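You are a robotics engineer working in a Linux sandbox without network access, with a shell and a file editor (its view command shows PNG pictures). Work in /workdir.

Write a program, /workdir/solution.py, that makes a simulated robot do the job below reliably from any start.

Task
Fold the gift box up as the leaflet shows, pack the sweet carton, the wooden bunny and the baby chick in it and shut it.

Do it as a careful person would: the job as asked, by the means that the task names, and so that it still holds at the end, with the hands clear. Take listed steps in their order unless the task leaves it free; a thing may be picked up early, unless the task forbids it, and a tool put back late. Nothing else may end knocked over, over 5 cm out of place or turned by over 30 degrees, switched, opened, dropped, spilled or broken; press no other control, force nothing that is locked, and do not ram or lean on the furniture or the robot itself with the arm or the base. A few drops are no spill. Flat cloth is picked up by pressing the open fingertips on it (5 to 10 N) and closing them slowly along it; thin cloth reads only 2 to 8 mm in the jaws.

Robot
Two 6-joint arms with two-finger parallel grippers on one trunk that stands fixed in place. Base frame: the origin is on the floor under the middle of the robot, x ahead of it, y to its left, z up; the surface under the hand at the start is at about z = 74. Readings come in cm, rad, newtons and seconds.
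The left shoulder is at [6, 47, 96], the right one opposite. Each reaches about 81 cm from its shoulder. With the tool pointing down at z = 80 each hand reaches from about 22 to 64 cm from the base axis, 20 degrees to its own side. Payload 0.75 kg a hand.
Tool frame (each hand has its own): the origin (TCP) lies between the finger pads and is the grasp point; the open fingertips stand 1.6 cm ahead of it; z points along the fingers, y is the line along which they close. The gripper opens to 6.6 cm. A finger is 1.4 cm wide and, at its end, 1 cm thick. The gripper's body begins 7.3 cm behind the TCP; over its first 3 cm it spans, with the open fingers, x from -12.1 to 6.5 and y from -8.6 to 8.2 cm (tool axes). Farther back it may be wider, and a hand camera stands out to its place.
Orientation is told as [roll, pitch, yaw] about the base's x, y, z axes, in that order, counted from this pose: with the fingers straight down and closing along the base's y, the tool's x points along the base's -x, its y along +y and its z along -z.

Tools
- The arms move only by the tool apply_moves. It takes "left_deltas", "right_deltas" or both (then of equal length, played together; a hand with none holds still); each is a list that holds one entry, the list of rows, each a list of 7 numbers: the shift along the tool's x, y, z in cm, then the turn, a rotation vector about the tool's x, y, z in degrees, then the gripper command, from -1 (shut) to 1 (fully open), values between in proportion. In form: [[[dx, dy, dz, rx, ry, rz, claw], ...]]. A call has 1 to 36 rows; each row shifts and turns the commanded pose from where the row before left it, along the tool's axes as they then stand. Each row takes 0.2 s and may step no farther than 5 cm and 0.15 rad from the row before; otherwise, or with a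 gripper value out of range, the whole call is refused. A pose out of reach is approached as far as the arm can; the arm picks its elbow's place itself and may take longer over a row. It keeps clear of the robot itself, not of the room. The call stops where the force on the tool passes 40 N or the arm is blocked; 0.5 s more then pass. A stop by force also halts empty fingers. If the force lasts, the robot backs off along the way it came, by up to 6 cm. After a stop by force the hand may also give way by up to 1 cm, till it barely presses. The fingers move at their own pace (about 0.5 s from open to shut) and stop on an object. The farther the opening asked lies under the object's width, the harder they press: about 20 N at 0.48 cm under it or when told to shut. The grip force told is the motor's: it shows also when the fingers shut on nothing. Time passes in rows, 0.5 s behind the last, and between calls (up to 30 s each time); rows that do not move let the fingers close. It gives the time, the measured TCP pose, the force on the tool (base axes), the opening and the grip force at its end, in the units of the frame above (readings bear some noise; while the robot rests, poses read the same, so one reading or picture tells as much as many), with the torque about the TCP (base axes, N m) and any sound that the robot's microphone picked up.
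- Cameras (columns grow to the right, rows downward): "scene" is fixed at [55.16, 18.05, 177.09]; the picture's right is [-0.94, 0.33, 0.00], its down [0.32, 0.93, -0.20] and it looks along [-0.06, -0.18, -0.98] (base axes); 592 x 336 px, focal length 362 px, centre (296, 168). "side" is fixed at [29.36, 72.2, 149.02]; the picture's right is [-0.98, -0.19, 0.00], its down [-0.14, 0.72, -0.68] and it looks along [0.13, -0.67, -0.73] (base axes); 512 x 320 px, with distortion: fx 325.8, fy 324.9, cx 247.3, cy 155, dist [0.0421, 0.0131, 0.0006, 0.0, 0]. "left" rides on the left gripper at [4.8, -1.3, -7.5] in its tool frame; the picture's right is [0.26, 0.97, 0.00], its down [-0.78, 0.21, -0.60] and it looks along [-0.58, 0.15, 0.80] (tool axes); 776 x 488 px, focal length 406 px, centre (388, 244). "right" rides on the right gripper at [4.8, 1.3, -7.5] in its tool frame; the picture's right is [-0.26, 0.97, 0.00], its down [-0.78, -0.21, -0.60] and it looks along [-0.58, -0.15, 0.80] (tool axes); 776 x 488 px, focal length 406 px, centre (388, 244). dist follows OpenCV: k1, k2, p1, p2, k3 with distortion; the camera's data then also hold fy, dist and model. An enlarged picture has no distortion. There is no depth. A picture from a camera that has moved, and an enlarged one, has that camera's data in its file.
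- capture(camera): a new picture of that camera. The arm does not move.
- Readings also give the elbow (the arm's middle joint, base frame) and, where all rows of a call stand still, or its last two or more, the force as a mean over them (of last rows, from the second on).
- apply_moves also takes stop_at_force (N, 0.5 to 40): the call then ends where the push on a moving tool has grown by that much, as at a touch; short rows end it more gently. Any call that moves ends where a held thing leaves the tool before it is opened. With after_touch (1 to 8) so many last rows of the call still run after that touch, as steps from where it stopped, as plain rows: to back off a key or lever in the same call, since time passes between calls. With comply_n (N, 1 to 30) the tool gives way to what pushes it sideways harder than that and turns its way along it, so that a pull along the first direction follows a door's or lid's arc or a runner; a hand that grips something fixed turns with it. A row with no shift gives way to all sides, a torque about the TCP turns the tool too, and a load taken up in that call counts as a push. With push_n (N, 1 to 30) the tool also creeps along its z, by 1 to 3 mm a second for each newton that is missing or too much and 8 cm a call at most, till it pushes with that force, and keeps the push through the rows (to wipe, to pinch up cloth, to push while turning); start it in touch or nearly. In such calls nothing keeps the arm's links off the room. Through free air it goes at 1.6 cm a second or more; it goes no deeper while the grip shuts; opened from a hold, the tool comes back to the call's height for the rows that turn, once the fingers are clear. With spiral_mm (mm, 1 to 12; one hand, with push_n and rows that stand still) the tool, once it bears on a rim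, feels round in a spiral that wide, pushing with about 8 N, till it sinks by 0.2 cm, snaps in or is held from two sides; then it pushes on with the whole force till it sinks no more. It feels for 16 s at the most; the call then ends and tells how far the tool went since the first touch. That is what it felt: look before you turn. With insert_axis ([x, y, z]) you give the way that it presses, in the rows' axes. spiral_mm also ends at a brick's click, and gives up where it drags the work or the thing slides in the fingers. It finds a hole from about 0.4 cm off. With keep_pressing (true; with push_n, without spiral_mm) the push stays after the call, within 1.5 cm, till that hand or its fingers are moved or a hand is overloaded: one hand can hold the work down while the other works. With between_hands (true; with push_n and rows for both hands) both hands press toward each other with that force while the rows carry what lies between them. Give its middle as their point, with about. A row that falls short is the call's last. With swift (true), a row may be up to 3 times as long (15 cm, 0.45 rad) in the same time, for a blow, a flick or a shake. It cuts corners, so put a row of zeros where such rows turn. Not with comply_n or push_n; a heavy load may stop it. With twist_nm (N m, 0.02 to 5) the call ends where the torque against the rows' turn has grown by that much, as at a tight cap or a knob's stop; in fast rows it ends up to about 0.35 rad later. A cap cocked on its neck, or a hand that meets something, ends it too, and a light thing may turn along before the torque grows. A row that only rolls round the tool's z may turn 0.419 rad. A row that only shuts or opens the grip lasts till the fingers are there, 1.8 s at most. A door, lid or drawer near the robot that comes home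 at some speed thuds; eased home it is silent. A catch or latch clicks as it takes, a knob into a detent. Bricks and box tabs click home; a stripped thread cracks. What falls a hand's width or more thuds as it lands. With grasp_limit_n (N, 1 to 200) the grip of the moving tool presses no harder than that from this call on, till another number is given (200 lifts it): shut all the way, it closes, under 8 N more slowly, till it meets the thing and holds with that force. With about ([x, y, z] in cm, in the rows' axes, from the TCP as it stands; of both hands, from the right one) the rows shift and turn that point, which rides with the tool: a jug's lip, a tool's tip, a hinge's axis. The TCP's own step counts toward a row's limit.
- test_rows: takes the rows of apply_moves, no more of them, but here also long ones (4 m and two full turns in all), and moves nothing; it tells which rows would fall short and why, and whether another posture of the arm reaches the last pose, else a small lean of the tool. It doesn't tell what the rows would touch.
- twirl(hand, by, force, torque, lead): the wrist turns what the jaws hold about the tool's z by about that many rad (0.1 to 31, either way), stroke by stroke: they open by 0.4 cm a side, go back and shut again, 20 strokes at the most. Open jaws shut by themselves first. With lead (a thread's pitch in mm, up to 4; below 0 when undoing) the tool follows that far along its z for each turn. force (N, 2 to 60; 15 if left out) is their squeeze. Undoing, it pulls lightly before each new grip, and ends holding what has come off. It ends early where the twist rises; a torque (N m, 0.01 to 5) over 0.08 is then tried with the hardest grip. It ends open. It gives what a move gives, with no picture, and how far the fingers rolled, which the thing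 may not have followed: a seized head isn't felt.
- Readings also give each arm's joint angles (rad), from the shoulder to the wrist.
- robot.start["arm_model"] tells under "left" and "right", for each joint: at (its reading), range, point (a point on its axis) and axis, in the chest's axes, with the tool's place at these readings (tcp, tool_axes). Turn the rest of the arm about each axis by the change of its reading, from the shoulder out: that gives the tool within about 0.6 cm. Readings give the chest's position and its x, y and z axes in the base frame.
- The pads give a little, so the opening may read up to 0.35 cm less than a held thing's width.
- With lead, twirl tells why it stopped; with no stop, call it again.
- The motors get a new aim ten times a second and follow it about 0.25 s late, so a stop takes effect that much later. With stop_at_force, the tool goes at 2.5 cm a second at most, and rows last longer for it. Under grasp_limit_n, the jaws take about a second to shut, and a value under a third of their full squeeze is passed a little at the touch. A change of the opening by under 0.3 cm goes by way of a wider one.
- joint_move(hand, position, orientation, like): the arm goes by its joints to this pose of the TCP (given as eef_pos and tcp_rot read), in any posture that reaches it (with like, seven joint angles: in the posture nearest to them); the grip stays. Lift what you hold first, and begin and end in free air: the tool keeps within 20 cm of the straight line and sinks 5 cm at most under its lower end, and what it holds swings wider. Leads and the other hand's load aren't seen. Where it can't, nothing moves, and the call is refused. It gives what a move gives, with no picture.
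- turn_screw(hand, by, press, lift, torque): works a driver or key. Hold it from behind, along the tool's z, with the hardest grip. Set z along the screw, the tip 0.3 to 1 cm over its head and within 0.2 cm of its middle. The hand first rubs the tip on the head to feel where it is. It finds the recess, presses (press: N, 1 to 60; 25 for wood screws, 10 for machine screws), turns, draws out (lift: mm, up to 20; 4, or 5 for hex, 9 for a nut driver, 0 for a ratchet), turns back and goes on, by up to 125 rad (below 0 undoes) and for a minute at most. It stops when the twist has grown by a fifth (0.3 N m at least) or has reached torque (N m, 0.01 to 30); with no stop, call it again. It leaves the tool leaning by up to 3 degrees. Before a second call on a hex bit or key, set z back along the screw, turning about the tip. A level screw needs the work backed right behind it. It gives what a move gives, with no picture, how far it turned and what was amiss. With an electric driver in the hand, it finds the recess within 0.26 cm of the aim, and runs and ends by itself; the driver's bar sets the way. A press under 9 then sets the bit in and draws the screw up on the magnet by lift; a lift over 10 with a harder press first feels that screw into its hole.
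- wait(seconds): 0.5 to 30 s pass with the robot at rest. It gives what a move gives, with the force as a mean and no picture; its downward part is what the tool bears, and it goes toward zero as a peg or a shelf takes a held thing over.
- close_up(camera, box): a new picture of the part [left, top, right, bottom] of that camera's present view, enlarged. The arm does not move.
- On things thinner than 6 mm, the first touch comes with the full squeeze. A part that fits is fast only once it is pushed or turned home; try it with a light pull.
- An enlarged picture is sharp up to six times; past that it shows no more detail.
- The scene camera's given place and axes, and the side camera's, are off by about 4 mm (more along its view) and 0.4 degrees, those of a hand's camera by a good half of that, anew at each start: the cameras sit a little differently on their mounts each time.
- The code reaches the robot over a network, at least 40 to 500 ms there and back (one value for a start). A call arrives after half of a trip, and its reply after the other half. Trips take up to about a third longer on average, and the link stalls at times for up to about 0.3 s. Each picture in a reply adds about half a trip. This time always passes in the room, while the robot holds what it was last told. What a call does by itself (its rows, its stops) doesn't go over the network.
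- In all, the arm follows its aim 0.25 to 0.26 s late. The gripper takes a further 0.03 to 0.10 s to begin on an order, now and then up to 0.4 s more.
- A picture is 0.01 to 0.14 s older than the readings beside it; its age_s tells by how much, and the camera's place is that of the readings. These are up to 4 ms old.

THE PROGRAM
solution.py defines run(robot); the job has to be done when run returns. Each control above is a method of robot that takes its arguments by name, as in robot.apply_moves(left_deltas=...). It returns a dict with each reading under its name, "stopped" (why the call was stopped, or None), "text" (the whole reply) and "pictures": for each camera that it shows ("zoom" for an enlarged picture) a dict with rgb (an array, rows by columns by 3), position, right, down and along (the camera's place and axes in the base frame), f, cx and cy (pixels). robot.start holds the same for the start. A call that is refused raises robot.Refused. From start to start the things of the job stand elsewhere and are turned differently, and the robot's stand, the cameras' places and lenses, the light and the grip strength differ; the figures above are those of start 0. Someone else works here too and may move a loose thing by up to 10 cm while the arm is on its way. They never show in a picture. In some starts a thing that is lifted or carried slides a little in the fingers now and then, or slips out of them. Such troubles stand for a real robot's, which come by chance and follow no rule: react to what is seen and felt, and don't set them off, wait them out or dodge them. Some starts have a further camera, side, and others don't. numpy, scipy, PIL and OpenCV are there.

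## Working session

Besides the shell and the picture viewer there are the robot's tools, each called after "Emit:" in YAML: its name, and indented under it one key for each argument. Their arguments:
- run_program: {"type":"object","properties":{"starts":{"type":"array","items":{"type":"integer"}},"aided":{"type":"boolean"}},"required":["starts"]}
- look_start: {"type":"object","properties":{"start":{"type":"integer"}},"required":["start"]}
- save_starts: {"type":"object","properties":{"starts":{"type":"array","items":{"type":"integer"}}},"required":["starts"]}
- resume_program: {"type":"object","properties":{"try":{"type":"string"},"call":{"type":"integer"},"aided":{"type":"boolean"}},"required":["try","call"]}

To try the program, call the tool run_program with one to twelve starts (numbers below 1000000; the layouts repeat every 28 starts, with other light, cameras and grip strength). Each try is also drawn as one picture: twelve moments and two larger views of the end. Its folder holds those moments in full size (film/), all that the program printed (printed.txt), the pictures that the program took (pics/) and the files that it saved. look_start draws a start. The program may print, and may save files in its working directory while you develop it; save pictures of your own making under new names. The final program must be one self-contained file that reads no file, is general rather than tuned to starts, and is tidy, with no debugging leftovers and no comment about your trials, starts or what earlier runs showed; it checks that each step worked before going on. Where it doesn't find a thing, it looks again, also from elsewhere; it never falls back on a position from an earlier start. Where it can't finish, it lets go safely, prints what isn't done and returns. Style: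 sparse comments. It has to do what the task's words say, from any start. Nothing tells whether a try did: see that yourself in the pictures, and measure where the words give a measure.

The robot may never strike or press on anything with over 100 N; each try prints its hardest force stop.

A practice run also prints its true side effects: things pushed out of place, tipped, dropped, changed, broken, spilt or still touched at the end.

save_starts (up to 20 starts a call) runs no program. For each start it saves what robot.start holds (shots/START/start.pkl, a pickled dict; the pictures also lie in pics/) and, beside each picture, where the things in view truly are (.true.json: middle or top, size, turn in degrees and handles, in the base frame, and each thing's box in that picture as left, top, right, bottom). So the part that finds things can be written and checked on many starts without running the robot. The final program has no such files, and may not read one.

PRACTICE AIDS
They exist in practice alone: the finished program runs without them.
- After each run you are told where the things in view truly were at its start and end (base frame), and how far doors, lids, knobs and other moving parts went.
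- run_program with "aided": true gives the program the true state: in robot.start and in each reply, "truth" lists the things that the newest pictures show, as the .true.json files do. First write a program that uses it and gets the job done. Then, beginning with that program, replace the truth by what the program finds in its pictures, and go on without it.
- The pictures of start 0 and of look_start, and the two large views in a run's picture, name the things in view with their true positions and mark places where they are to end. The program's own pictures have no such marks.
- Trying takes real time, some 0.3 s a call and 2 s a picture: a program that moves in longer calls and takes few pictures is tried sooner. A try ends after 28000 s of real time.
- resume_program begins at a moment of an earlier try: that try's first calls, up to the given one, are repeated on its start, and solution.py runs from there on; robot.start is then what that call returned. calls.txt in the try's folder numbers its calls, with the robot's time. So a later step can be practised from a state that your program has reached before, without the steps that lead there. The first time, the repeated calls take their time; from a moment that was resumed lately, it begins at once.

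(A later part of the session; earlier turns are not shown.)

Emit:
run_program:
  starts: [4035,4036,4039,4041,4047,4049,4051,4053,4055,4056,4057,4058]

```text
start 4035: the program ran to its end; ended at 1359 s after 544 calls; force stops 0; side effects: none; picture: runs/086_start4035/film.png
truly, at the start (base frame, cm): gift box middle [32.3, 2.9, 74.1], turned -105.0 degrees; sweet carton middle [41.2, -26.6, 75.5], turned 18.0 degrees; gift box inside top [32.7, 2.8, 74.2], turned -105.0 degrees; wooden bunny middle [44.2, -34.3, 75.3], turned -72.0 degrees; baby chick middle [46.3, -42.0, 76.1], turned 18.0 degrees; gift box back wall middle [40.4, 0.7, 74.1], turned to -0.0 degrees (shut 90.0, open 0.0); gift box front wall middle [24.3, 5.0, 74.1], turned to 0.0 degrees (shut 90.0, open 0.0); gift box right back ear middle [37.3, -10.1, 74.1], turned to 0.0 degrees (shut 90.0, open 0.0); gift box right outer wall middle [29.2, -8.8, 74.1], turned to -0.0 degrees (shut 90.0, open 0.0); gift box left back ear middle [43.1, 11.5, 74.1], turned to 0.0 degrees (shut 90.0, open 0.0); gift box left outer wall middle [35.4, 14.5, 74.1], turned to -0.0 degrees (shut 90.0, open 0.0); gift box lid middle [48.3, -1.4, 74.1], turned to -0.0 degrees (shut 90.0, open 0.0); gift box right wall top middle [28.4, -12.0, 74.1], turned to 0.0 degrees (shut 90.0, open 0.0); gift box right front ear middle [21.5, -5.8, 74.1], turned to -0.0 degrees (shut 90.0, open 0.0); gift box left wall top middle [36.3, 17.7, 74.1], turned to 0.0 degrees (shut 90.0, open 0.0); gift box left front ear middle [27.3, 15.8, 74.1], turned to -0.0 degrees (shut 90.0, open 0.0)
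truly, at the end (base frame, cm): gift box middle [36.8, 2.2, 74.1], turned -79.0 degrees; sweet carton middle [38.9, -2.3, 75.3], turned -169.0 degrees; gift box inside top [37.2, 2.3, 74.2], turned -79.0 degrees; wooden bunny middle [37.3, 1.6, 75.1], turned 88.0 degrees; baby chick middle [35.8, 7.1, 75.9], turned -86.0 degrees; gift box right wall top middle [38.6, -6.5, 80.1], turned to 87.5 degrees (shut 90.0, open 0.0); gift box left wall top middle [35.0, 10.9, 80.1], turned to 88.6 degrees (shut 90.0, open 0.0); gift box right front ear middle [35.6, -7.1, 77.0], turned to 89.5 degrees (shut 90.0, open 0.0); gift box right outer wall middle [38.6, -6.7, 77.1], turned to 89.5 degrees (shut 90.0, open 0.0); gift box left outer wall middle [35.0, 11.2, 77.1], turned to 89.5 degrees (shut 90.0, open 0.0); gift box right lid wing middle [38.7, -5.7, 77.6], turned to 93.2 degrees (shut 90.0, open 0.0); gift box right inner wall middle [38.5, -6.2, 77.2], turned to 91.8 degrees (shut 90.0, open 0.0); gift box left lid wing middle [35.5, 10.4, 77.6], turned to 90.3 degrees (shut 90.0, open 0.0); gift box left inner wall middle [35.1, 10.7, 77.2], turned to 90.8 degrees (shut 90.0, open 0.0); gift box left back ear middle [38.1, 11.5, 77.0], turned to 89.5 degrees (shut 90.0, open 0.0); gift box left front ear middle [32.1, 10.3, 77.0], turned to 89.5 degrees (shut 90.0, open 0.0)
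truly, parts that move: gift box back wall turns from 90 (shut) to 0 (open) degrees: -0 at the start, -0 to 90.1 on the way, 87.6 at the end; gift box front wall turns from 90 (shut) to 0 (open) degrees: 0 at the start, 0 to 144.7 on the way, 89.5 at the end; gift box right back ear turns from 90 (shut) to 0 (open) degrees: 0 at the start, -6.6 to 147.8 on the way, 89.5 at the end; gift box right outer wall turns from 90 (shut) to 0 (open) degrees: -0 at the start, -0.1 to 90.5 on the way, 89.5 at the end; gift box left back ear turns from 90 (shut) to 0 (open) degrees: 0 at the start, -1.3 to 143.9 on the way, 89.5 at the end; gift box left outer wall turns from 90 (shut) to 0 (open) degrees: -0 at the start, -0.2 to 90.4 on the way, 89.5 at the end; gift box lid turns from 90 (shut) to 0 (open) degrees: -0 at the start, -1.8 to 94.7 on the way, 94.6 at the end; gift box right wall top turns from 90 (shut) to 0 (open) degrees: 0 at the start, -0.6 to 98.5 on the way, 87.5 at the end
80 s: lift the back wall
138 s: lift the back wall
174 s: raise the back wall
221 s: raise the back wall
252 s: move the box for the front wall
289 s: lift the front wall
338 s: fold the back
386 s: fold the front
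423 s: fold the left back ear
474 s: fold the left front ear
506 s: fold the right back ear
550 s: fold the right front ear
586 s: square the back wall
618 s: lift the right side
644 s: raise the right side
667 s: crease the right side
702 s: roll the right side in
  That went wrong: the side wall does not go between the fingers.
743 s: crease the right side
789 s: roll the right side in
830 s: move the box for the rest
864 s: lift the left side
901 s: raise the left side
923 s: crease the left side
956 s: roll the left side in
1009 s: pack the carton
  That went wrong: stopped in row 2 (right hand): the held thing left the tool; the commanded pose is now the measured one.
1036 s: pack the carton
1086 s: pack the bunny
1134 s: pack the chick
1183 s: fold the left wing
1226 s: fold the right wing
1272 s: fold the tuck
1315 s: shut the lid

start 4036: the program ran to its end; ended at 1491 s after 542 calls; force stops 0; side effects: none; picture: runs/086_start4036/film.png
truly, at the start (base frame, cm): gift box middle [36.9, 14.2, 74.1], turned -91.0 degrees; sweet carton middle [61.8, -23.1, 75.5], turned -143.0 degrees; gift box inside top [37.3, 14.2, 74.2], turned -91.0 degrees; wooden bunny middle [56.5, -16.8, 75.3], turned 127.0 degrees; baby chick middle [52.1, -10.1, 76.1], turned -143.0 degrees; blue t-shirt middle [41.0, -58.8, 76.3]; gift box front wall middle [28.5, 14.3, 74.1], turned to -0.0 degrees (shut 90.0, open 0.0); gift box left front ear middle [28.8, 25.5, 74.1], turned to -0.0 degrees (shut 90.0, open 0.0); gift box left outer wall middle [37.0, 26.3, 74.1], turned to -0.0 degrees (shut 90.0, open 0.0); gift box right front ear middle [28.6, 3.1, 74.1], turned to -0.0 degrees (shut 90.0, open 0.0); gift box back wall middle [45.2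, 14.1, 74.1], turned to -0.0 degrees (shut 90.0, open 0.0); gift box right outer wall middle [36.7, 2.1, 74.1], turned to -0.0 degrees (shut 90.0, open 0.0); gift box left wall top middle [37.0, 29.5, 74.1], turned to 0.0 degrees (shut 90.0, open 0.0); gift box left back ear middle [45.1, 25.3, 74.1], turned to 0.0 degrees (shut 90.0, open 0.0); gift box right wall top middle [36.7, -1.1, 74.1], turned to 0.0 degrees (shut 90.0, open 0.0); gift box left inner wall middle [37.0, 32.7, 74.1], turned to 0.0 degrees (shut 90.0, open 0.0)
truly, at the end (base frame, cm): gift box middle [34.8, 3.7, 74.1], turned -79.0 degrees; sweet carton middle [36.5, -1.0, 75.3], turned -170.0 degrees; gift box inside top [35.2, 3.8, 74.2], turned -79.0 degrees; wooden bunny middle [34.1, 3.0, 75.1], turned 91.0 degrees; baby chick middle [34.9, 8.6, 75.9], turned 123.0 degrees; gift box left wall top middle [33.2, 12.5, 80.1], turned to 89.4 degrees (shut 90.0, open 0.0); gift box right wall top middle [36.4, -5.0, 80.1], turned to 88.7 degrees (shut 90.0, open 0.0); gift box right front ear middle [33.4, -5.5, 77.0], turned to 89.5 degrees (shut 90.0, open 0.0); gift box left outer wall middle [33.1, 12.7, 77.1], turned to 89.5 degrees (shut 90.0, open 0.0); gift box right outer wall middle [36.5, -5.2, 77.1], turned to 89.5 degrees (shut 90.0, open 0.0); gift box left lid wing middle [33.8, 11.9, 77.6], turned to 92.2 degrees (shut 90.0, open 0.0); gift box left back ear middle [36.3, 13.0, 77.1], turned to 89.4 degrees (shut 90.0, open 0.0); gift box left inner wall middle [33.2, 12.2, 77.2], turned to 89.9 degrees (shut 90.0, open 0.0); gift box right lid wing middle [36.8, -4.3, 77.6], turned to 90.4 degrees (shut 90.0, open 0.0); gift box right inner wall middle [36.4, -4.7, 77.2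], turned to 90.6 degrees (shut 90.0, open 0.0); gift box left front ear middle [30.2, 11.9, 77.0], turned to 89.5 degrees (shut 90.0, open 0.0)
truly, parts that move: gift box front wall turns from 90 (shut) to 0 (open) degrees: -0 at the start, -0 to 143.9 on the way, 89.1 at the end; gift box left front ear turns from 90 (shut) to 0 (open) degrees: -0 at the start, -6.4 to 152.5 on the way, 89.5 at the end; gift box left outer wall turns from 90 (shut) to 0 (open) degrees: -0 at the start, -0.1 to 90.5 on the way, 89.5 at the end; gift box right front ear turns from 90 (shut) to 0 (open) degrees: -0 at the start, -6.4 to 146.3 on the way, 89.5 at the end; gift box back wall turns from 90 (shut) to 0 (open) degrees: -0 at the start, -0 to 90.8 on the way, 86 at the end; gift box right outer wall turns from 90 (shut) to 0 (open) degrees: -0 at the start, -1.3 to 90.4 on the way, 89.5 at the end; gift box left wall top turns from 90 (shut) to 0 (open) degrees: 0 at the start, -0.3 to 91.6 on the way, 89.4 at the end; gift box left back ear turns from 90 (shut) to 0 (open) degrees: 0 at the start, -1.4 to 145.8 on the way, 89.4 at the end
84 s: lift the back wall
146 s: lift the back wall
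187 s: raise the back wall
241 s: raise the back wall
273 s: move the box for the front wall
312 s: lift the front wall
369 s: lift the front wall
410 s: fold the back
461 s: fold the front
500 s: move the box for the right side
537 s: fold the left back ear
583 s: fold the left front ear
616 s: fold the right back ear
665 s: fold the right front ear
702 s: square the back wall
737 s: lift the right side
764 s: raise the right side
788 s: crease the right side
825 s: roll the right side in
871 s: move the box for the rest
908 s: lift the left side
950 s: lift the left side
978 s: raise the left side
1002 s: crease the left side
1038 s: roll the left side in
1096 s: pack the carton
1158 s: pack the bunny
  That went wrong: stopped in row 4 (right hand): the held thing left the tool; the commanded pose is now the measured one.
1196 s: pack the bunny
1244 s: pack the chick
1299 s: fold the left wing
1344 s: fold the right wing
1394 s: fold the tuck
1441 s: shut the lid

start 4039: the program ran to its end; ended at 1448 s after 544 calls; force stops 0; side effects: none; picture: runs/086_start4039/film.png
truly, at the start (base frame, cm): gift box middle [37.9, 15.8, 74.1], turned -98.0 degrees; sweet carton middle [40.5, -30.1, 75.5], turned 90.0 degrees; gift box inside top [38.3, 15.7, 74.2], turned -98.0 degrees; wooden bunny middle [48.7, -29.6, 75.3], turned 0.0 degrees; baby chick middle [56.7, -30.1, 76.1], turned 90.0 degrees; gift box right outer wall middle [36.3, 3.8, 74.1], turned to -0.0 degrees (shut 90.0, open 0.0); gift box right front ear middle [28.3, 5.8, 74.1], turned to -0.0 degrees (shut 90.0, open 0.0); gift box front wall middle [29.7, 16.9, 74.1], turned to 0.0 degrees (shut 90.0, open 0.0); gift box right wall top middle [35.9, 0.6, 74.1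], turned to 0.0 degrees (shut 90.0, open 0.0); gift box right back ear middle [44.5, 3.6, 74.1], turned to 0.0 degrees (shut 90.0, open 0.0); gift box right inner wall middle [35.4, -2.6, 74.1], turned to 0.0 degrees (shut 90.0, open 0.0); gift box back wall middle [46.2, 14.6, 74.1], turned to -0.0 degrees (shut 90.0, open 0.0); gift tray middle [48.5, -30.1, 74.5], turned 90.0 degrees; gift box left front ear middle [31.3, 28.0, 74.1], turned to -0.0 degrees (shut 90.0, open 0.0); gift box left outer wall middle [39.6, 27.8, 74.1], turned to -0.0 degrees (shut 90.0, open 0.0); gift box right lid wing middle [53.1, 3.1, 74.1], turned to 0.0 degrees (shut 90.0, open 0.0)
truly, at the end (base frame, cm): gift box middle [35.6, 2.7, 74.1], turned -79.0 degrees; sweet carton middle [37.5, -2.2, 75.3], turned 10.0 degrees; gift box inside top [36.0, 2.7, 74.2], turned -79.0 degrees; wooden bunny middle [36.1, 1.8, 75.1], turned 85.0 degrees; baby chick middle [35.4, 7.6, 75.9], turned 22.0 degrees; gift box left wall top middle [33.8, 11.4, 80.1], turned to 89.3 degrees (shut 90.0, open 0.0); gift box right wall top middle [37.3, -6.1, 80.1], turned to 88.0 degrees (shut 90.0, open 0.0); gift box left outer wall middle [33.8, 11.6, 77.1], turned to 89.5 degrees (shut 90.0, open 0.0); gift box right front ear middle [34.3, -6.6, 77.0], turned to 89.5 degrees (shut 90.0, open 0.0); gift box left lid wing middle [34.5, 10.8, 77.6], turned to 91.2 degrees (shut 90.0, open 0.0); gift box left back ear middle [37.0, 12.0, 77.1], turned to 89.4 degrees (shut 90.0, open 0.0); gift box left inner wall middle [33.9, 11.1, 77.2], turned to 90.0 degrees (shut 90.0, open 0.0); gift box right outer wall middle [37.4, -6.3, 77.1], turned to 89.5 degrees (shut 90.0, open 0.0); gift box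 left front ear middle [30.8, 10.7, 77.0], turned to 89.5 degrees (shut 90.0, open 0.0); gift box right inner wall middle [37.3, -5.8, 77.2], turned to 91.3 degrees (shut 90.0, open 0.0); gift box right lid wing middle [37.7, -5.3, 77.6], turned to 91.1 degrees (shut 90.0, open 0.0)
truly, parts that move: gift box right outer wall turns from 90 (shut) to 0 (open) degrees: -0 at the start, -0.2 to 90.4 on the way, 89.5 at the end; gift box right front ear turns from 90 (shut) to 0 (open) degrees: -0 at the start, -6.4 to 147.3 on the way, 89.5 at the end; gift box front wall turns from 90 (shut) to 0 (open) degrees: 0 at the start, 0 to 143.6 on the way, 88.9 at the end; gift box right wall top turns from 90 (shut) to 0 (open) degrees: 0 at the start, -0.4 to 99.6 on the way, 88 at the end; gift box right back ear turns from 90 (shut) to 0 (open) degrees: 0 at the start, -6.5 to 149.1 on the way, 89.4 at the end; gift box right inner wall turns from 90 (shut) to 0 (open) degrees: 0 at the start, -0.2 to 95.2 on the way, 91.3 at the end; gift box back wall turns from 90 (shut) to 0 (open) degrees: -0 at the start, -0 to 90.6 on the way, 85.8 at the end; gift box left front ear turns from 90 (shut) to 0 (open) degrees: -0 at the start, -6.4 to 148.2 on the way, 89.5 at the end
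85 s: lift the back wall
150 s: lift the back wall
191 s: raise the back wall
245 s: raise the back wall
277 s: move the box for the front wall
316 s: lift the front wall
373 s: lift the front wall
415 s: fold the back
466 s: fold the front
505 s: move the box for the right side
542 s: fold the left back ear
586 s: fold the left front ear
618 s: fold the right back ear
667 s: fold the right front ear
704 s: square the back wall
739 s: lift the right side
766 s: raise the right side
790 s: crease the right side
826 s: roll the right side in
871 s: move the box for the rest
908 s: lift the left side
950 s: raise the left side
973 s: crease the left side
1013 s: roll the left side in
1073 s: pack the carton
  That went wrong: the carton has moved.
1098 s: pack the carton
1152 s: pack the bunny
1202 s: pack the chick
1258 s: fold the left wing
1303 s: fold the right wing
1354 s: fold the tuck
1400 s: shut the lid

start 4041: the program ran to its end; ended at 1661 s after 595 calls; force stops 0; side effects: none; picture: runs/086_start4041/film.png
truly, at the start (base frame, cm): gift box middle [35.7, 10.9, 74.1], turned -107.0 degrees; sweet carton middle [51.1, -23.2, 75.5], turned -4.0 degrees; gift box inside top [36.1, 10.8, 74.2], turned -107.0 degrees; wooden bunny middle [50.9, -31.4, 75.3], turned -94.0 degrees; baby chick middle [49.9, -39.4, 76.1], turned -4.0 degrees; gift box right outer wall middle [32.1, -0.6, 74.1], turned to -0.0 degrees (shut 90.0, open 0.0); gift box right back ear middle [40.2, -2.2, 74.1], turned to 0.0 degrees (shut 90.0, open 0.0); gift box right wall top middle [31.1, -3.7, 74.1], turned to 0.0 degrees (shut 90.0, open 0.0); gift box back wall middle [43.7, 8.4, 74.1], turned to -0.0 degrees (shut 90.0, open 0.0); gift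 box right front ear middle [24.6, 2.7, 74.1], turned to -0.0 degrees (shut 90.0, open 0.0); gift box right inner wall middle [30.2, -6.8, 74.1], turned to 0.0 degrees (shut 90.0, open 0.0); gift box front wall middle [27.8, 13.4, 74.1], turned to 0.0 degrees (shut 90.0, open 0.0); gift box right lid wing middle [48.5, -4.1, 74.1], turned to 0.0 degrees (shut 90.0, open 0.0); gift box lid middle [51.6, 6.0, 74.1], turned to -0.0 degrees (shut 90.0, open 0.0); gift box left outer wall middle [39.3, 22.5, 74.1], turned to -0.0 degrees (shut 90.0, open 0.0); gift box left back ear middle [46.9, 19.1, 74.1], turned to 0.0 degrees (shut 90.0, open 0.0)
truly, at the end (base frame, cm): gift box middle [34.1, 2.5, 74.1], turned -79.0 degrees; sweet carton middle [35.9, -2.4, 75.3], turned 12.0 degrees; gift box inside top [34.4, 2.6, 74.2], turned -79.0 degrees; wooden bunny middle [35.8, 2.4, 75.1], turned -58.0 degrees; baby chick middle [34.3, 7.1, 75.9], turned 172.0 degrees; gift box right wall top middle [35.7, -6.2, 80.1], turned to 88.6 degrees (shut 90.0, open 0.0); gift box left wall top middle [32.4, 11.2, 80.1], turned to 89.0 degrees (shut 90.0, open 0.0); gift box right front ear middle [32.7, -6.8, 77.0], turned to 89.5 degrees (shut 90.0, open 0.0); gift box right lid wing middle [35.9, -5.5, 78.1], turned to 90.9 degrees (shut 90.0, open 0.0); gift box right outer wall middle [35.7, -6.5, 77.1], turned to 89.5 degrees (shut 90.0, open 0.0); gift box left lid wing middle [32.9, 10.7, 78.1], turned to 88.9 degrees (shut 90.0, open 0.0); gift box right inner wall middle [35.6, -6.0, 77.2], turned to 90.7 degrees (shut 90.0, open 0.0); gift box left outer wall middle [32.4, 11.4, 77.1], turned to 89.5 degrees (shut 90.0, open 0.0); gift box left back ear middle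 [35.6, 11.8, 77.1], turned to 89.4 degrees (shut 90.0, open 0.0); gift box left inner wall middle [32.5, 10.9, 77.2], turned to 90.3 degrees (shut 90.0, open 0.0); gift box left front ear middle [29.4, 10.6, 77.0], turned to 89.5 degrees (shut 90.0, open 0.0)
truly, parts that move: gift box right outer wall turns from 90 (shut) to 0 (open) degrees: -0 at the start, -0.1 to 90.5 on the way, 89.5 at the end; gift box right back ear turns from 90 (shut) to 0 (open) degrees: 0 at the start, -6.4 to 150.5 on the way, 89.4 at the end; gift box right wall top turns from 90 (shut) to 0 (open) degrees: 0 at the start, -0.6 to 96.5 on the way, 88.6 at the end; gift box back wall turns from 90 (shut) to 0 (open) degrees: -0 at the start, -0 to 91.4 on the way, 85.6 at the end; gift box right front ear turns from 90 (shut) to 0 (open) degrees: -0 at the start, -8.3 to 147.1 on the way, 89.5 at the end; gift box right inner wall turns from 90 (shut) to 0 (open) degrees: 0 at the start, 0 to 107.6 on the way, 90.7 at the end; gift box front wall turns from 90 (shut) to 0 (open) degrees: 0 at the start, 0 to 145 on the way, 89 at the end; gift box right lid wing turns from 90 (shut) to 0 (open) degrees: 0 at the start, 0 to 153 on the way, 90.9 at the end
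93 s: lift the back wall
159 s: lift the back wall
205 s: lift the back wall
250 s: raise the back wall
  That went wrong: the box has moved.
275 s: lift the back wall
339 s: raise the back wall
393 s: raise the back wall
425 s: move the box for the front wall
465 s: lift the front wall
523 s: fold the back
575 s: fold the front
616 s: move the box for the right side
655 s: fold the left back ear
704 s: fold the left front ear
736 s: fold the right back ear
786 s: fold the right front ear
828 s: square the back wall
864 s: lift the right side
892 s: raise the right side
916 s: crease the right side
956 s: roll the right side in
  That went wrong: the side wall does not go between the fingers.
1000 s: crease the right side
1044 s: roll the right side in
1090 s: move the box for the rest
1129 s: lift the left side
1176 s: raise the left side
1201 s: crease the left side
1243 s: roll the left side in
1305 s: pack the carton
1355 s: pack the bunny
1408 s: pack the chick
1461 s: fold the left wing
1508 s: fold the right wing
1561 s: fold the tuck
1611 s: shut the lid

start 4047: the program ran to its end; ended at 1588 s after 626 calls; force stops 0; side effects: none; picture: runs/086_start4047/film.png
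truly, at the start (base frame, cm): gift box middle [30.1, 15.3, 74.1], turned -74.0 degrees; sweet carton middle [52.8, 1.4, 75.5], turned -3.0 degrees; gift box inside top [30.5, 15.4, 74.2], turned -74.0 degrees; wooden bunny middle [52.8, -6.8, 75.3], turned -93.0 degrees; baby chick middle [52.0, -14.7, 76.1], turned -3.0 degrees; gift box right inner wall middle [35.2, -2.5, 74.1], turned to 0.0 degrees (shut 90.0, open 0.0); gift box right wall top middle [34.3, 0.5, 74.1], turned to 0.0 degrees (shut 90.0, open 0.0); gift box right outer wall middle [33.4, 3.6, 74.1], turned to -0.0 degrees (shut 90.0, open 0.0); gift box right front ear middle [25.3, 2.3, 74.1], turned to -0.0 degrees (shut 90.0, open 0.0); gift box right back ear middle [41.1, 6.7, 74.1], turned to 0.0 degrees (shut 90.0, open 0.0); gift tray middle [52.4, -6.5, 74.5], turned -3.0 degrees; gift box back wall middle [38.2, 17.6, 74.1], turned to -0.0 degrees (shut 90.0, open 0.0); gift box front wall middle [22.1, 13.0, 74.1], turned to 0.0 degrees (shut 90.0, open 0.0); gift box left outer wall middle [26.8, 26.9, 74.1], turned to -0.0 degrees (shut 90.0, open 0.0); gift box left back ear middle [35.0, 28.3, 74.1], turned to 0.0 degrees (shut 90.0, open 0.0); gift box left front ear middle [19.2, 23.8, 74.1], turned to -0.0 degrees (shut 90.0, open 0.0)
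truly, at the end (base frame, cm): gift box middle [30.5, 4.3, 74.1], turned -77.0 degrees; sweet carton middle [32.6, -0.2, 75.3], turned 18.0 degrees; gift box inside top [30.9, 4.4, 74.2], turned -77.0 degrees; wooden bunny middle [30.7, 4.4, 75.1], turned 100.0 degrees; baby chick middle [29.4, 8.7, 75.9], turned -8.0 degrees; gift box left wall top middle [28.4, 12.9, 80.1], turned to 93.1 degrees (shut 90.0, open 0.0); gift box right wall top middle [32.6, -4.3, 80.1], turned to 87.5 degrees (shut 90.0, open 0.0); gift box right front ear middle [29.5, -5.0, 77.0], turned to 89.5 degrees (shut 90.0, open 0.0); gift box left back ear middle [31.6, 13.7, 77.1], turned to 89.4 degrees (shut 90.0, open 0.0); gift box left outer wall middle [28.4, 13.2, 77.1], turned to 89.5 degrees (shut 90.0, open 0.0); gift box left lid wing middle [29.1, 12.4, 77.6], turned to 90.0 degrees (shut 90.0, open 0.0); gift box right outer wall middle [32.6, -4.6, 77.1], turned to 89.5 degrees (shut 90.0, open 0.0); gift box left inner wall middle [28.5, 12.6, 77.1], turned to 86.2 degrees (shut 90.0, open 0.0); gift box right inner wall middle [32.5, -4.1, 77.2], turned to 91.8 degrees (shut 90.0, open 0.0); gift box right lid wing middle [32.9, -3.6, 77.6], turned to 90.9 degrees (shut 90.0, open 0.0); gift box left front ear middle [25.4, 12.2, 77.0], turned to 89.5 degrees (shut 90.0, open 0.0)
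truly, parts that move: gift box right inner wall turns from 90 (shut) to 0 (open) degrees: 0 at the start, -4.8 to 108.4 on the way, 91.8 at the end; gift box right wall top turns from 90 (shut) to 0 (open) degrees: 0 at the start, -0.8 to 96.7 on the way, 87.5 at the end; gift box right outer wall turns from 90 (shut) to 0 (open) degrees: -0 at the start, -0.4 to 91 on the way, 89.5 at the end; gift box right front ear turns from 90 (shut) to 0 (open) degrees: -0 at the start, -2.4 to 147.1 on the way, 89.5 at the end; gift box right back ear turns from 90 (shut) to 0 (open) degrees: 0 at the start, -6.5 to 148.7 on the way, 89.4 at the end; gift box back wall turns from 90 (shut) to 0 (open) degrees: -0 at the start, -0.1 to 90.6 on the way, 85.5 at the end; gift box front wall turns from 90 (shut) to 0 (open) degrees: 0 at the start, 0 to 139.7 on the way, 87.7 at the end; gift box left outer wall turns from 90 (shut) to 0 (open) degrees: -0 at the start, -0 to 90.5 on the way, 89.5 at the end
108 s: lift the back wall
159 s: lift the back wall
196 s: lift the back wall
231 s: raise the back wall
276 s: raise the back wall
306 s: move the box for the front wall
344 s: lift the front wall
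405 s: fold the back
453 s: fold the front
485 s: move the box for the right side
521 s: fold the left back ear
566 s: fold the left front ear
596 s: fold the right back ear
642 s: fold the right front ear
678 s: square the back wall
712 s: lift the right side
738 s: raise the right side
761 s: crease the right side
797 s: roll the right side in
854 s: crease the right side
892 s: roll the right side in
  That went wrong: the right hand fell short.
953 s: click the right side home
985 s: click the right side home
1003 s: move the box for the rest
1039 s: lift the left side
1079 s: raise the left side
1102 s: crease the left side
1139 s: roll the left side in
1218 s: pack the carton
1266 s: pack the bunny
  That went wrong: the bunny has moved.
1299 s: pack the bunny
1351 s: pack the chick
1400 s: fold the left wing
1452 s: fold the right wing
1500 s: fold the tuck
1544 s: shut the lid

start 4049: the program ran to its end; ended at 1374 s after 508 calls; force stops 0; side effects: none; picture: runs/086_start4049/film.png
truly, at the start (base frame, cm): gift box middle [32.6, 5.6, 74.1], turned -70.0 degrees; sweet carton middle [47.6, -31.8, 75.5], turned -92.0 degrees; gift box inside top [32.9, 5.8, 74.2], turned -70.0 degrees; wooden bunny middle [39.4, -31.9, 75.3], turned 178.0 degrees; baby chick middle [31.4, -31.1, 76.1], turned -92.0 degrees; gift box back wall middle [40.4, 8.5, 74.1], turned to -0.0 degrees (shut 90.0, open 0.0); gift tray middle [39.6, -31.5, 74.5], turned -92.0 degrees; gift box right outer wall middle [36.7, -5.7, 74.1], turned to -0.0 degrees (shut 90.0, open 0.0); gift box right back ear middle [44.1, -2.1, 74.1], turned to 0.0 degrees (shut 90.0, open 0.0); gift box front wall middle [24.7, 2.8, 74.1], turned to 0.0 degrees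 (shut 90.0, open 0.0); gift box right wall top middle [37.8, -8.8, 74.1], turned to 0.0 degrees (shut 90.0, open 0.0); gift box right front ear middle [28.7, -7.7, 74.1], turned to -0.0 degrees (shut 90.0, open 0.0); gift box right inner wall middle [38.9, -11.7, 74.1], turned to 0.0 degrees (shut 90.0, open 0.0); gift box lid middle [48.2, 11.3, 74.1], turned to -0.0 degrees (shut 90.0, open 0.0); gift box left outer wall middle [28.4, 17.0, 74.1], turned to -0.0 degrees (shut 90.0, open 0.0); gift box left back ear middle [36.4, 19.0, 74.1], turned to 0.0 degrees (shut 90.0, open 0.0)
truly, at the end (base frame, cm): gift box middle [35.9, 1.2, 74.1], turned -77.0 degrees; sweet carton middle [37.6, -3.3, 75.3], turned -164.0 degrees; gift box inside top [36.3, 1.3, 74.2], turned -77.0 degrees; wooden bunny middle [37.4, 1.1, 75.1], turned -65.0 degrees; baby chick middle [35.3, 6.0, 75.9], turned 25.0 degrees; gift box left wall top middle [33.9, 9.8, 80.1], turned to 87.7 degrees (shut 90.0, open 0.0); gift box right wall top middle [38.0, -7.5, 80.1], turned to 89.6 degrees (shut 90.0, open 0.0); gift box right front ear middle [35.0, -8.2, 77.0], turned to 89.5 degrees (shut 90.0, open 0.0); gift box left outer wall middle [33.9, 10.0, 77.1], turned to 89.5 degrees (shut 90.0, open 0.0); gift box left lid wing middle [34.2, 9.2, 77.6], turned to 90.6 degrees (shut 90.0, open 0.0); gift box left back ear middle [36.9, 10.5, 77.0], turned to 89.5 degrees (shut 90.0, open 0.0); gift box left inner wall middle [34.0, 9.5, 77.2], turned to 91.6 degrees (shut 90.0, open 0.0); gift box right outer wall middle [38.0, -7.7, 77.1], turned to 89.5 degrees (shut 90.0, open 0.0); gift box right lid wing middle [38.0, -6.9, 77.6], turned to 89.3 degrees (shut 90.0, open 0.0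); gift box right inner wall middle [37.9, -7.2, 77.2], turned to 89.7 degrees (shut 90.0, open 0.0); gift box left front ear middle [31.0, 9.1, 77.0], turned to 89.5 degrees (shut 90.0, open 0.0)
truly, parts that move: gift box back wall turns from 90 (shut) to 0 (open) degrees: -0 at the start, -0 to 90.4 on the way, 89.3 at the end; gift box right outer wall turns from 90 (shut) to 0 (open) degrees: -0 at the start, -0.1 to 90.4 on the way, 89.5 at the end; gift box right back ear turns from 90 (shut) to 0 (open) degrees: 0 at the start, -6.5 to 148.7 on the way, 89.5 at the end; gift box front wall turns from 90 (shut) to 0 (open) degrees: 0 at the start, 0 to 139.8 on the way, 89.2 at the end; gift box right wall top turns from 90 (shut) to 0 (open) degrees: 0 at the start, -0.8 to 100.1 on the way, 89.6 at the end; gift box right front ear turns from 90 (shut) to 0 (open) degrees: -0 at the start, -2.6 to 150.4 on the way, 89.5 at the end; gift box right inner wall turns from 90 (shut) to 0 (open) degrees: 0 at the start, -0.1 to 107.9 on the way, 89.7 at the end; gift box lid turns from 90 (shut) to 0 (open) degrees: -0 at the start, -2 to 93.2 on the way, 93 at the end
85 s: lift the back wall
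146 s: lift the back wall
185 s: raise the back wall
233 s: raise the back wall
264 s: move the box for the front wall
303 s: lift the front wall
367 s: fold the back
418 s: fold the front
455 s: fold the left back ear
509 s: fold the left front ear
542 s: fold the right back ear
590 s: move the box for the right side
626 s: fold the right front ear
677 s: square the back wall
711 s: lift the right side
737 s: raise the right side
761 s: crease the right side
797 s: roll the right side in
841 s: move the box for the rest
878 s: lift the left side
919 s: raise the left side
942 s: crease the left side
977 s: roll the left side in
1035 s: pack the carton
1090 s: pack the bunny
1139 s: pack the chick
1187 s: fold the left wing
1232 s: fold the right wing
1281 s: fold the tuck
1327 s: shut the lid

start 4051: the program ran to its end; ended at 1387 s after 538 calls; force stops 0; side effects: none; picture: runs/086_start4051/film.png
truly, at the start (base frame, cm): gift box middle [33.7, 10.3, 74.1], turned -68.0 degrees; sweet carton middle [49.5, -30.9, 75.5], turned -167.0 degrees; gift box inside top [34.1, 10.5, 74.2], turned -68.0 degrees; wooden bunny middle [47.2, -23.0, 75.3], turned 103.0 degrees; baby chick middle [45.8, -15.1, 76.1], turned -167.0 degrees; gift box back wall middle [41.4, 13.5, 74.1], turned to -0.0 degrees (shut 90.0, open 0.0); gift box front wall middle [26.0, 7.2, 74.1], turned to 0.0 degrees (shut 90.0, open 0.0); gift tray middle [47.7, -23.1, 74.5], turned -167.0 degrees; gift box right outer wall middle [38.2, -0.9, 74.1], turned to -0.0 degrees (shut 90.0, open 0.0); gift box left outer wall middle [29.1, 21.5, 74.1], turned to -0.0 degrees (shut 90.0, open 0.0); gift box right back ear middle [45.5, 3.0, 74.1], turned to 0.0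 degrees (shut 90.0, open 0.0); gift box right front ear middle [30.3, -3.1, 74.1], turned to -0.0 degrees (shut 90.0, open 0.0); gift box left back ear middle [37.1, 23.8, 74.1], turned to 0.0 degrees (shut 90.0, open 0.0); gift box left front ear middle [21.9, 17.6, 74.1], turned to -0.0 degrees (shut 90.0, open 0.0); gift box right wall top middle [39.5, -3.9, 74.1], turned to 0.0 degrees (shut 90.0, open 0.0); gift box left wall top middle [27.9, 24.5, 74.1], turned to 0.0 degrees (shut 90.0, open 0.0)
truly, at the end (base frame, cm): gift box middle [31.9, 4.4, 74.1], turned -76.0 degrees; sweet carton middle [33.4, -0.6, 75.3], turned 14.0 degrees; gift box inside top [32.3, 4.5, 74.2], turned -76.0 degrees; wooden bunny middle [32.3, 3.5, 75.1], turned 88.0 degrees; baby chick middle [31.4, 9.7, 75.9], turned 116.0 degrees; gift box left wall top middle [29.8, 13.0, 80.1], turned to 88.6 degrees (shut 90.0, open 0.0); gift box right wall top middle [34.1, -4.2, 80.1], turned to 89.5 degrees (shut 90.0, open 0.0); gift box right front ear middle [31.1, -5.0, 77.0], turned to 89.5 degrees (shut 90.0, open 0.0); gift box left outer wall middle [29.8, 13.2, 77.1], turned to 89.5 degrees (shut 90.0, open 0.0); gift box left back ear middle [32.9, 13.8, 77.1], turned to 89.4 degrees (shut 90.0, open 0.0); gift box left lid wing middle [30.5, 12.5, 77.6], turned to 89.5 degrees (shut 90.0, open 0.0); gift box right outer wall middle [34.1, -4.5, 77.1], turned to 89.5 degrees (shut 90.0, open 0.0); gift box left inner wall middle [29.9, 12.7, 77.2], turned to 90.7 degrees (shut 90.0, open 0.0); gift box right inner wall middle [34.0, -4.0, 77.2], turned to 89.8 degrees (shut 90.0, open 0.0); gift box right lid wing middle [34.5, -3.5, 77.6], turned to 89.2 degrees (shut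 90.0, open 0.0); gift box left front ear middle [26.8, 12.2, 77.0], turned to 89.5 degrees (shut 90.0, open 0.0)
truly, parts that move: gift box back wall turns from 90 (shut) to 0 (open) degrees: -0 at the start, -0 to 90.6 on the way, 85.5 at the end; gift box front wall turns from 90 (shut) to 0 (open) degrees: 0 at the start, -0.1 to 132.6 on the way, 88.9 at the end; gift box right outer wall turns from 90 (shut) to 0 (open) degrees: -0 at the start, -0.1 to 90.4 on the way, 89.5 at the end; gift box left outer wall turns from 90 (shut) to 0 (open) degrees: -0 at the start, -0.1 to 90.5 on the way, 89.5 at the end; gift box right back ear turns from 90 (shut) to 0 (open) degrees: 0 at the start, -6.4 to 148.7 on the way, 89.4 at the end; gift box right front ear turns from 90 (shut) to 0 (open) degrees: -0 at the start, -0 to 147.4 on the way, 89.5 at the end; gift box left back ear turns from 90 (shut) to 0 (open) degrees: 0 at the start, -1.4 to 147.4 on the way, 89.4 at the end; gift box left front ear turns from 90 (shut) to 0 (open) degrees: -0 at the start, -0 to 148.7 on the way, 89.5 at the end
82 s: lift the back wall
138 s: lift the back wall
175 s: raise the back wall
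218 s: raise the back wall
250 s: move the box for the front wall
285 s: lift the front wall
344 s: lift the front wall
389 s: fold the back
436 s: fold the front
472 s: move the box for the right side
507 s: fold the left back ear
552 s: fold the left front ear
584 s: fold the right back ear
631 s: fold the right front ear
667 s: square the back wall
701 s: lift the right side
726 s: raise the right side
749 s: crease the right side
786 s: roll the right side in
832 s: move the box for the rest
868 s: lift the left side
911 s: lift the left side
940 s: raise the left side
963 s: crease the left side
1000 s: roll the left side in
1054 s: pack the carton
1101 s: pack the bunny
1148 s: pack the chick
1206 s: fold the left wing
1249 s: fold the right wing
1297 s: fold the tuck
1342 s: shut the lid

start 4053: the program ran to its end; ended at 1946 s after 700 calls; force stops 1, the hardest at 52 N; side effects: none; picture: runs/086_start4053/film.png
truly, at the start (base frame, cm): gift box middle [33.1, 17.9, 74.1], turned -100.0 degrees; sweet carton middle [49.7, -19.6, 75.5], turned -123.0 degrees; gift box inside top [33.5, 17.9, 74.2], turned -100.0 degrees; wooden bunny middle [42.6, -15.5, 75.3], turned 147.0 degrees; baby chick middle [36.1, -10.8, 76.1], turned -123.0 degrees; gift tray middle [43.0, -15.3, 74.5], turned -123.0 degrees; gift box right inner wall middle [29.8, -0.3, 74.1], turned to 0.0 degrees (shut 90.0, open 0.0); gift box right wall top middle [30.3, 2.9, 74.1], turned to 0.0 degrees (shut 90.0, open 0.0); gift box back wall middle [41.4, 16.4, 74.1], turned to -0.0 degrees (shut 90.0, open 0.0); gift box left outer wall middle [35.3, 29.8, 74.1], turned to -0.0 degrees (shut 90.0, open 0.0); gift box left back ear middle [43.2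, 27.5, 74.1], turned to 0.0 degrees (shut 90.0, open 0.0); gift box right outer wall middle [30.9, 6.0, 74.1], turned to -0.0 degrees (shut 90.0, open 0.0); gift box front wall middle [25.0, 19.5, 74.1], turned to 0.0 degrees (shut 90.0, open 0.0); gift box right back ear middle [39.2, 5.4, 74.1], turned to 0.0 degrees (shut 90.0, open 0.0); gift box left wall top middle [35.9, 33.0, 74.1], turned to 0.0 degrees (shut 90.0, open 0.0); gift box lid middle [49.5, 14.9, 74.1], turned to -0.0 degrees (shut 90.0, open 0.0)
truly, at the end (base frame, cm): gift box middle [34.2, 2.5, 74.1], turned -70.0 degrees; sweet carton middle [36.7, -1.9, 75.3], turned 18.0 degrees; gift box inside top [34.6, 2.7, 74.2], turned -70.0 degrees; wooden bunny middle [35.5, 1.9, 75.1], turned 101.0 degrees; baby chick middle [32.8, 7.6, 75.9], turned -67.0 degrees; blue t-shirt middle [31.0, -53.8, 76.3]; checked napkin middle [51.5, -50.1, 75.5]
truly, parts that move: gift box right inner wall turns from 90 (shut) to 0 (open) degrees: 0 at the start, 0 to 107.4 on the way, 90.7 at the end; gift box right wall top turns from 90 (shut) to 0 (open) degrees: 0 at the start, -0.7 to 92 on the way, 88.6 at the end; gift box back wall turns from 90 (shut) to 0 (open) degrees: -0 at the start, -0 to 91.3 on the way, 85.7 at the end; gift box left outer wall turns from 90 (shut) to 0 (open) degrees: -0 at the start, -0.1 to 90.5 on the way, 89.5 at the end; gift box left back ear turns from 90 (shut) to 0 (open) degrees: 0 at the start, -1.2 to 146.8 on the way, 89.4 at the end; gift box right outer wall turns from 90 (shut) to 0 (open) degrees: -0 at the start, -0.3 to 90.4 on the way, 89.5 at the end; gift box front wall turns from 90 (shut) to 0 (open) degrees: 0 at the start, 0 to 140.5 on the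 way, 87.9 at the end; gift box right back ear turns from 90 (shut) to 0 (open) degrees: 0 at the start, -6.4 to 149.8 on the way, 89.4 at the end
87 s: lift the back wall
151 s: raise the back wall
207 s: raise the back wall
242 s: move the box for the front wall
280 s: lift the front wall
350 s: move the box for the front wall
388 s: lift the front wall
462 s: fold the back
506 s: fold the front
547 s: fold the front
  That went wrong: stopped in row 6 (left hand): the force on the tool passed its limit at 52 N (the readings are from after the stop); the commanded pose is now the measured one.
579 s: lift the front wall
656 s: fold the front
709 s: move the box for the right side
754 s: move the box for the right side
780 s: fold the left back ear
828 s: fold the left front ear
860 s: fold the right back ear
914 s: fold the right front ear
955 s: square the back wall
1003 s: lift the right side
1032 s: raise the right side
1058 s: crease the right side
1101 s: roll the right side in
1167 s: move the box for the rest
1204 s: lift the left side
1252 s: lift the left side
1280 s: raise the left side
1306 s: crease the left side
1344 s: roll the left side in
1437 s: pack the carton
1492 s: move the box for the rest
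1521 s: pack the bunny
1581 s: pack the chick
1634 s: fold the left wing
1691 s: fold the right wing
1743 s: fold the tuck
1791 s: shut the lid
1817 s: shut the lid
1856 s: bend the tuck in
1883 s: bend the tuck in
Stopped: could not shut the lid in time. Not done: pack the chick, shut the lid.

start 4055: the program ran to its end; ended at 1583 s after 674 calls; force stops 0; side effects: none; picture: runs/086_start4055/film.png
truly, at the start (base frame, cm): gift box middle [37.1, 17.2, 74.1], turned -82.0 degrees; sweet carton middle [29.5, -20.2, 75.5], turned 83.0 degrees; gift box inside top [37.5, 17.3, 74.2], turned -82.0 degrees; wooden bunny middle [37.7, -20.7, 75.3], turned -7.0 degrees; baby chick middle [45.6, -22.1, 76.1], turned 83.0 degrees; gift box back wall middle [45.4, 18.4, 74.1], turned to -0.0 degrees (shut 90.0, open 0.0); gift box right outer wall middle [38.8, 5.3, 74.1], turned to -0.0 degrees (shut 90.0, open 0.0); gift box front wall middle [28.8, 16.1, 74.1], turned to 0.0 degrees (shut 90.0, open 0.0); gift box right back ear middle [46.7, 7.3, 74.1], turned to 0.0 degrees (shut 90.0, open 0.0); gift box right wall top middle [39.2, 2.1, 74.1], turned to 0.0 degrees (shut 90.0, open 0.0); gift box right front ear middle [30.5, 5.0, 74.1], turned to -0.0 degrees (shut 90.0, open 0.0); gift box left outer wall middle [35.4, 29.2, 74.1], turned to -0.0 degrees (shut 90.0, open 0.0); gift box left back ear middle [43.6, 29.5, 74.1], turned to 0.0 degrees (shut 90.0, open 0.0); gift box lid middle [53.5, 19.5, 74.1], turned to -0.0 degrees (shut 90.0, open 0.0); gift box right inner wall middle [39.7, -1.1, 74.1], turned to 0.0 degrees (shut 90.0, open 0.0); gift box left front ear middle [27.4, 27.2, 74.1], turned to -0.0 degrees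 (shut 90.0, open 0.0)
truly, at the end (base frame, cm): gift box middle [31.0, 4.9, 74.1], turned -76.0 degrees; sweet carton middle [33.1, 0.4, 75.3], turned 15.0 degrees; gift box inside top [31.4, 5.0, 74.2], turned -76.0 degrees; wooden bunny middle [32.4, 4.8, 75.1], turned -65.0 degrees; baby chick middle [29.8, 9.3, 75.9], turned -130.0 degrees; gift box left wall top middle [28.9, 13.5, 80.1], turned to 89.2 degrees (shut 90.0, open 0.0); gift box right wall top middle [33.1, -3.7, 80.1], turned to 89.2 degrees (shut 90.0, open 0.0); gift box right front ear middle [30.2, -4.5, 77.0], turned to 89.5 degrees (shut 90.0, open 0.0); gift tray middle [37.6, -21.2, 74.5], turned 83.0 degrees; gift box right outer wall middle [33.2, -4.0, 77.1], turned to 89.5 degrees (shut 90.0, open 0.0); gift box left outer wall middle [28.8, 13.7, 77.1], turned to 89.5 degrees (shut 90.0, open 0.0); gift box left back ear middle [32.0, 14.2, 77.1], turned to 89.4 degrees (shut 90.0, open 0.0); gift box left lid wing middle [29.5, 13.0, 77.6], turned to 89.0 degrees (shut 90.0, open 0.0); gift box right inner wall middle [33.1, -3.5, 77.2], turned to 90.1 degrees (shut 90.0, open 0.0); gift box right lid wing middle [33.5, -3.0, 77.6], turned to 90.6 degrees (shut 90.0, open 0.0); gift box left inner wall middle [28.9, 13.2, 77.2], turned to 90.2 degrees (shut 90.0, open 0.0)
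truly, parts that move: gift box back wall turns from 90 (shut) to 0 (open) degrees: -0 at the start, -0.1 to 91.4 on the way, 85.8 at the end; gift box right outer wall turns from 90 (shut) to 0 (open) degrees: -0 at the start, -1.4 to 90.4 on the way, 89.5 at the end; gift box front wall turns from 90 (shut) to 0 (open) degrees: 0 at the start, 0 to 140.3 on the way, 89.2 at the end; gift box right back ear turns from 90 (shut) to 0 (open) degrees: 0 at the start, -6.4 to 152.1 on the way, 89.4 at the end; gift box right wall top turns from 90 (shut) to 0 (open) degrees: 0 at the start, -0.7 to 99.5 on the way, 89.2 at the end; gift box right front ear turns from 90 (shut) to 0 (open) degrees: -0 at the start, -3.2 to 149.9 on the way, 89.5 at the end; gift box left outer wall turns from 90 (shut) to 0 (open) degrees: -0 at the start, -0 to 91 on the way, 89.5 at the end; gift box left back ear turns from 90 (shut) to 0 (open) degrees: 0 at the start, -1.4 to 147 on the way, 89.4 at the end
77 s: lift the back wall
131 s: lift the back wall
167 s: lift the back wall
203 s: lift the back wall
240 s: lift the back wall
294 s: lift the back wall
329 s: lift the back wall
365 s: raise the back wall
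413 s: raise the back wall
443 s: move the box for the front wall
477 s: lift the front wall
532 s: lift the front wall
574 s: fold the back
621 s: fold the front
656 s: move the box for the right side
692 s: fold the left back ear
734 s: fold the left front ear
764 s: fold the right back ear
808 s: fold the right front ear
845 s: square the back wall
879 s: lift the right side
903 s: raise the right side
925 s: crease the right side
959 s: roll the right side in
1003 s: move the box for the rest
1038 s: lift the left side
1079 s: lift the left side
1106 s: lift the left side
1128 s: raise the left side
1150 s: crease the left side
1186 s: roll the left side in
1245 s: pack the carton
1297 s: pack the bunny
1347 s: pack the chick
1396 s: fold the left wing
1437 s: fold the right wing
1483 s: fold the tuck
1524 s: shut the lid
1550 s: shut the lid

start 4056: the program ran to its end; ended at 1471 s after 568 calls; force stops 0; side effects: none; picture: runs/086_start4056/film.png
truly, at the start (base frame, cm): gift box middle [36.8, 11.9, 74.1], turned -114.0 degrees; sweet carton middle [58.1, -22.1, 75.5], turned -98.0 degrees; gift box inside top [37.1, 11.8, 74.2], turned -114.0 degrees; wooden bunny middle [49.9, -21.4, 75.3], turned 172.0 degrees; baby chick middle [42.0, -19.9, 76.1], turned -98.0 degrees; gift box front wall middle [29.2, 15.3, 74.1], turned to 0.0 degrees (shut 90.0, open 0.0); gift box right front ear middle [24.8, 5.0, 74.1], turned to -0.0 degrees (shut 90.0, open 0.0); gift box right outer wall middle [31.9, 0.9, 74.1], turned to -0.0 degrees (shut 90.0, open 0.0); gift box left front ear middle [33.8, 25.5, 74.1], turned to -0.0 degrees (shut 90.0, open 0.0); gift tray middle [50.2, -21.0, 74.5], turned -98.0 degrees; gift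 box back wall middle [44.4, 8.6, 74.1], turned to -0.0 degrees (shut 90.0, open 0.0); gift box left outer wall middle [41.7, 23.0, 74.1], turned to -0.0 degrees (shut 90.0, open 0.0); gift box right wall top middle [30.6, -2.1, 74.1], turned to 0.0 degrees (shut 90.0, open 0.0); gift box right back ear middle [39.7, -1.6, 74.1], turned to 0.0 degrees (shut 90.0, open 0.0); gift box left wall top middle [43.0, 26.0, 74.1], turned to 0.0 degrees (shut 90.0, open 0.0); gift box right inner wall middle [29.3, -5.0, 74.1], turned to 0.0 degrees (shut 90.0, open 0.0)
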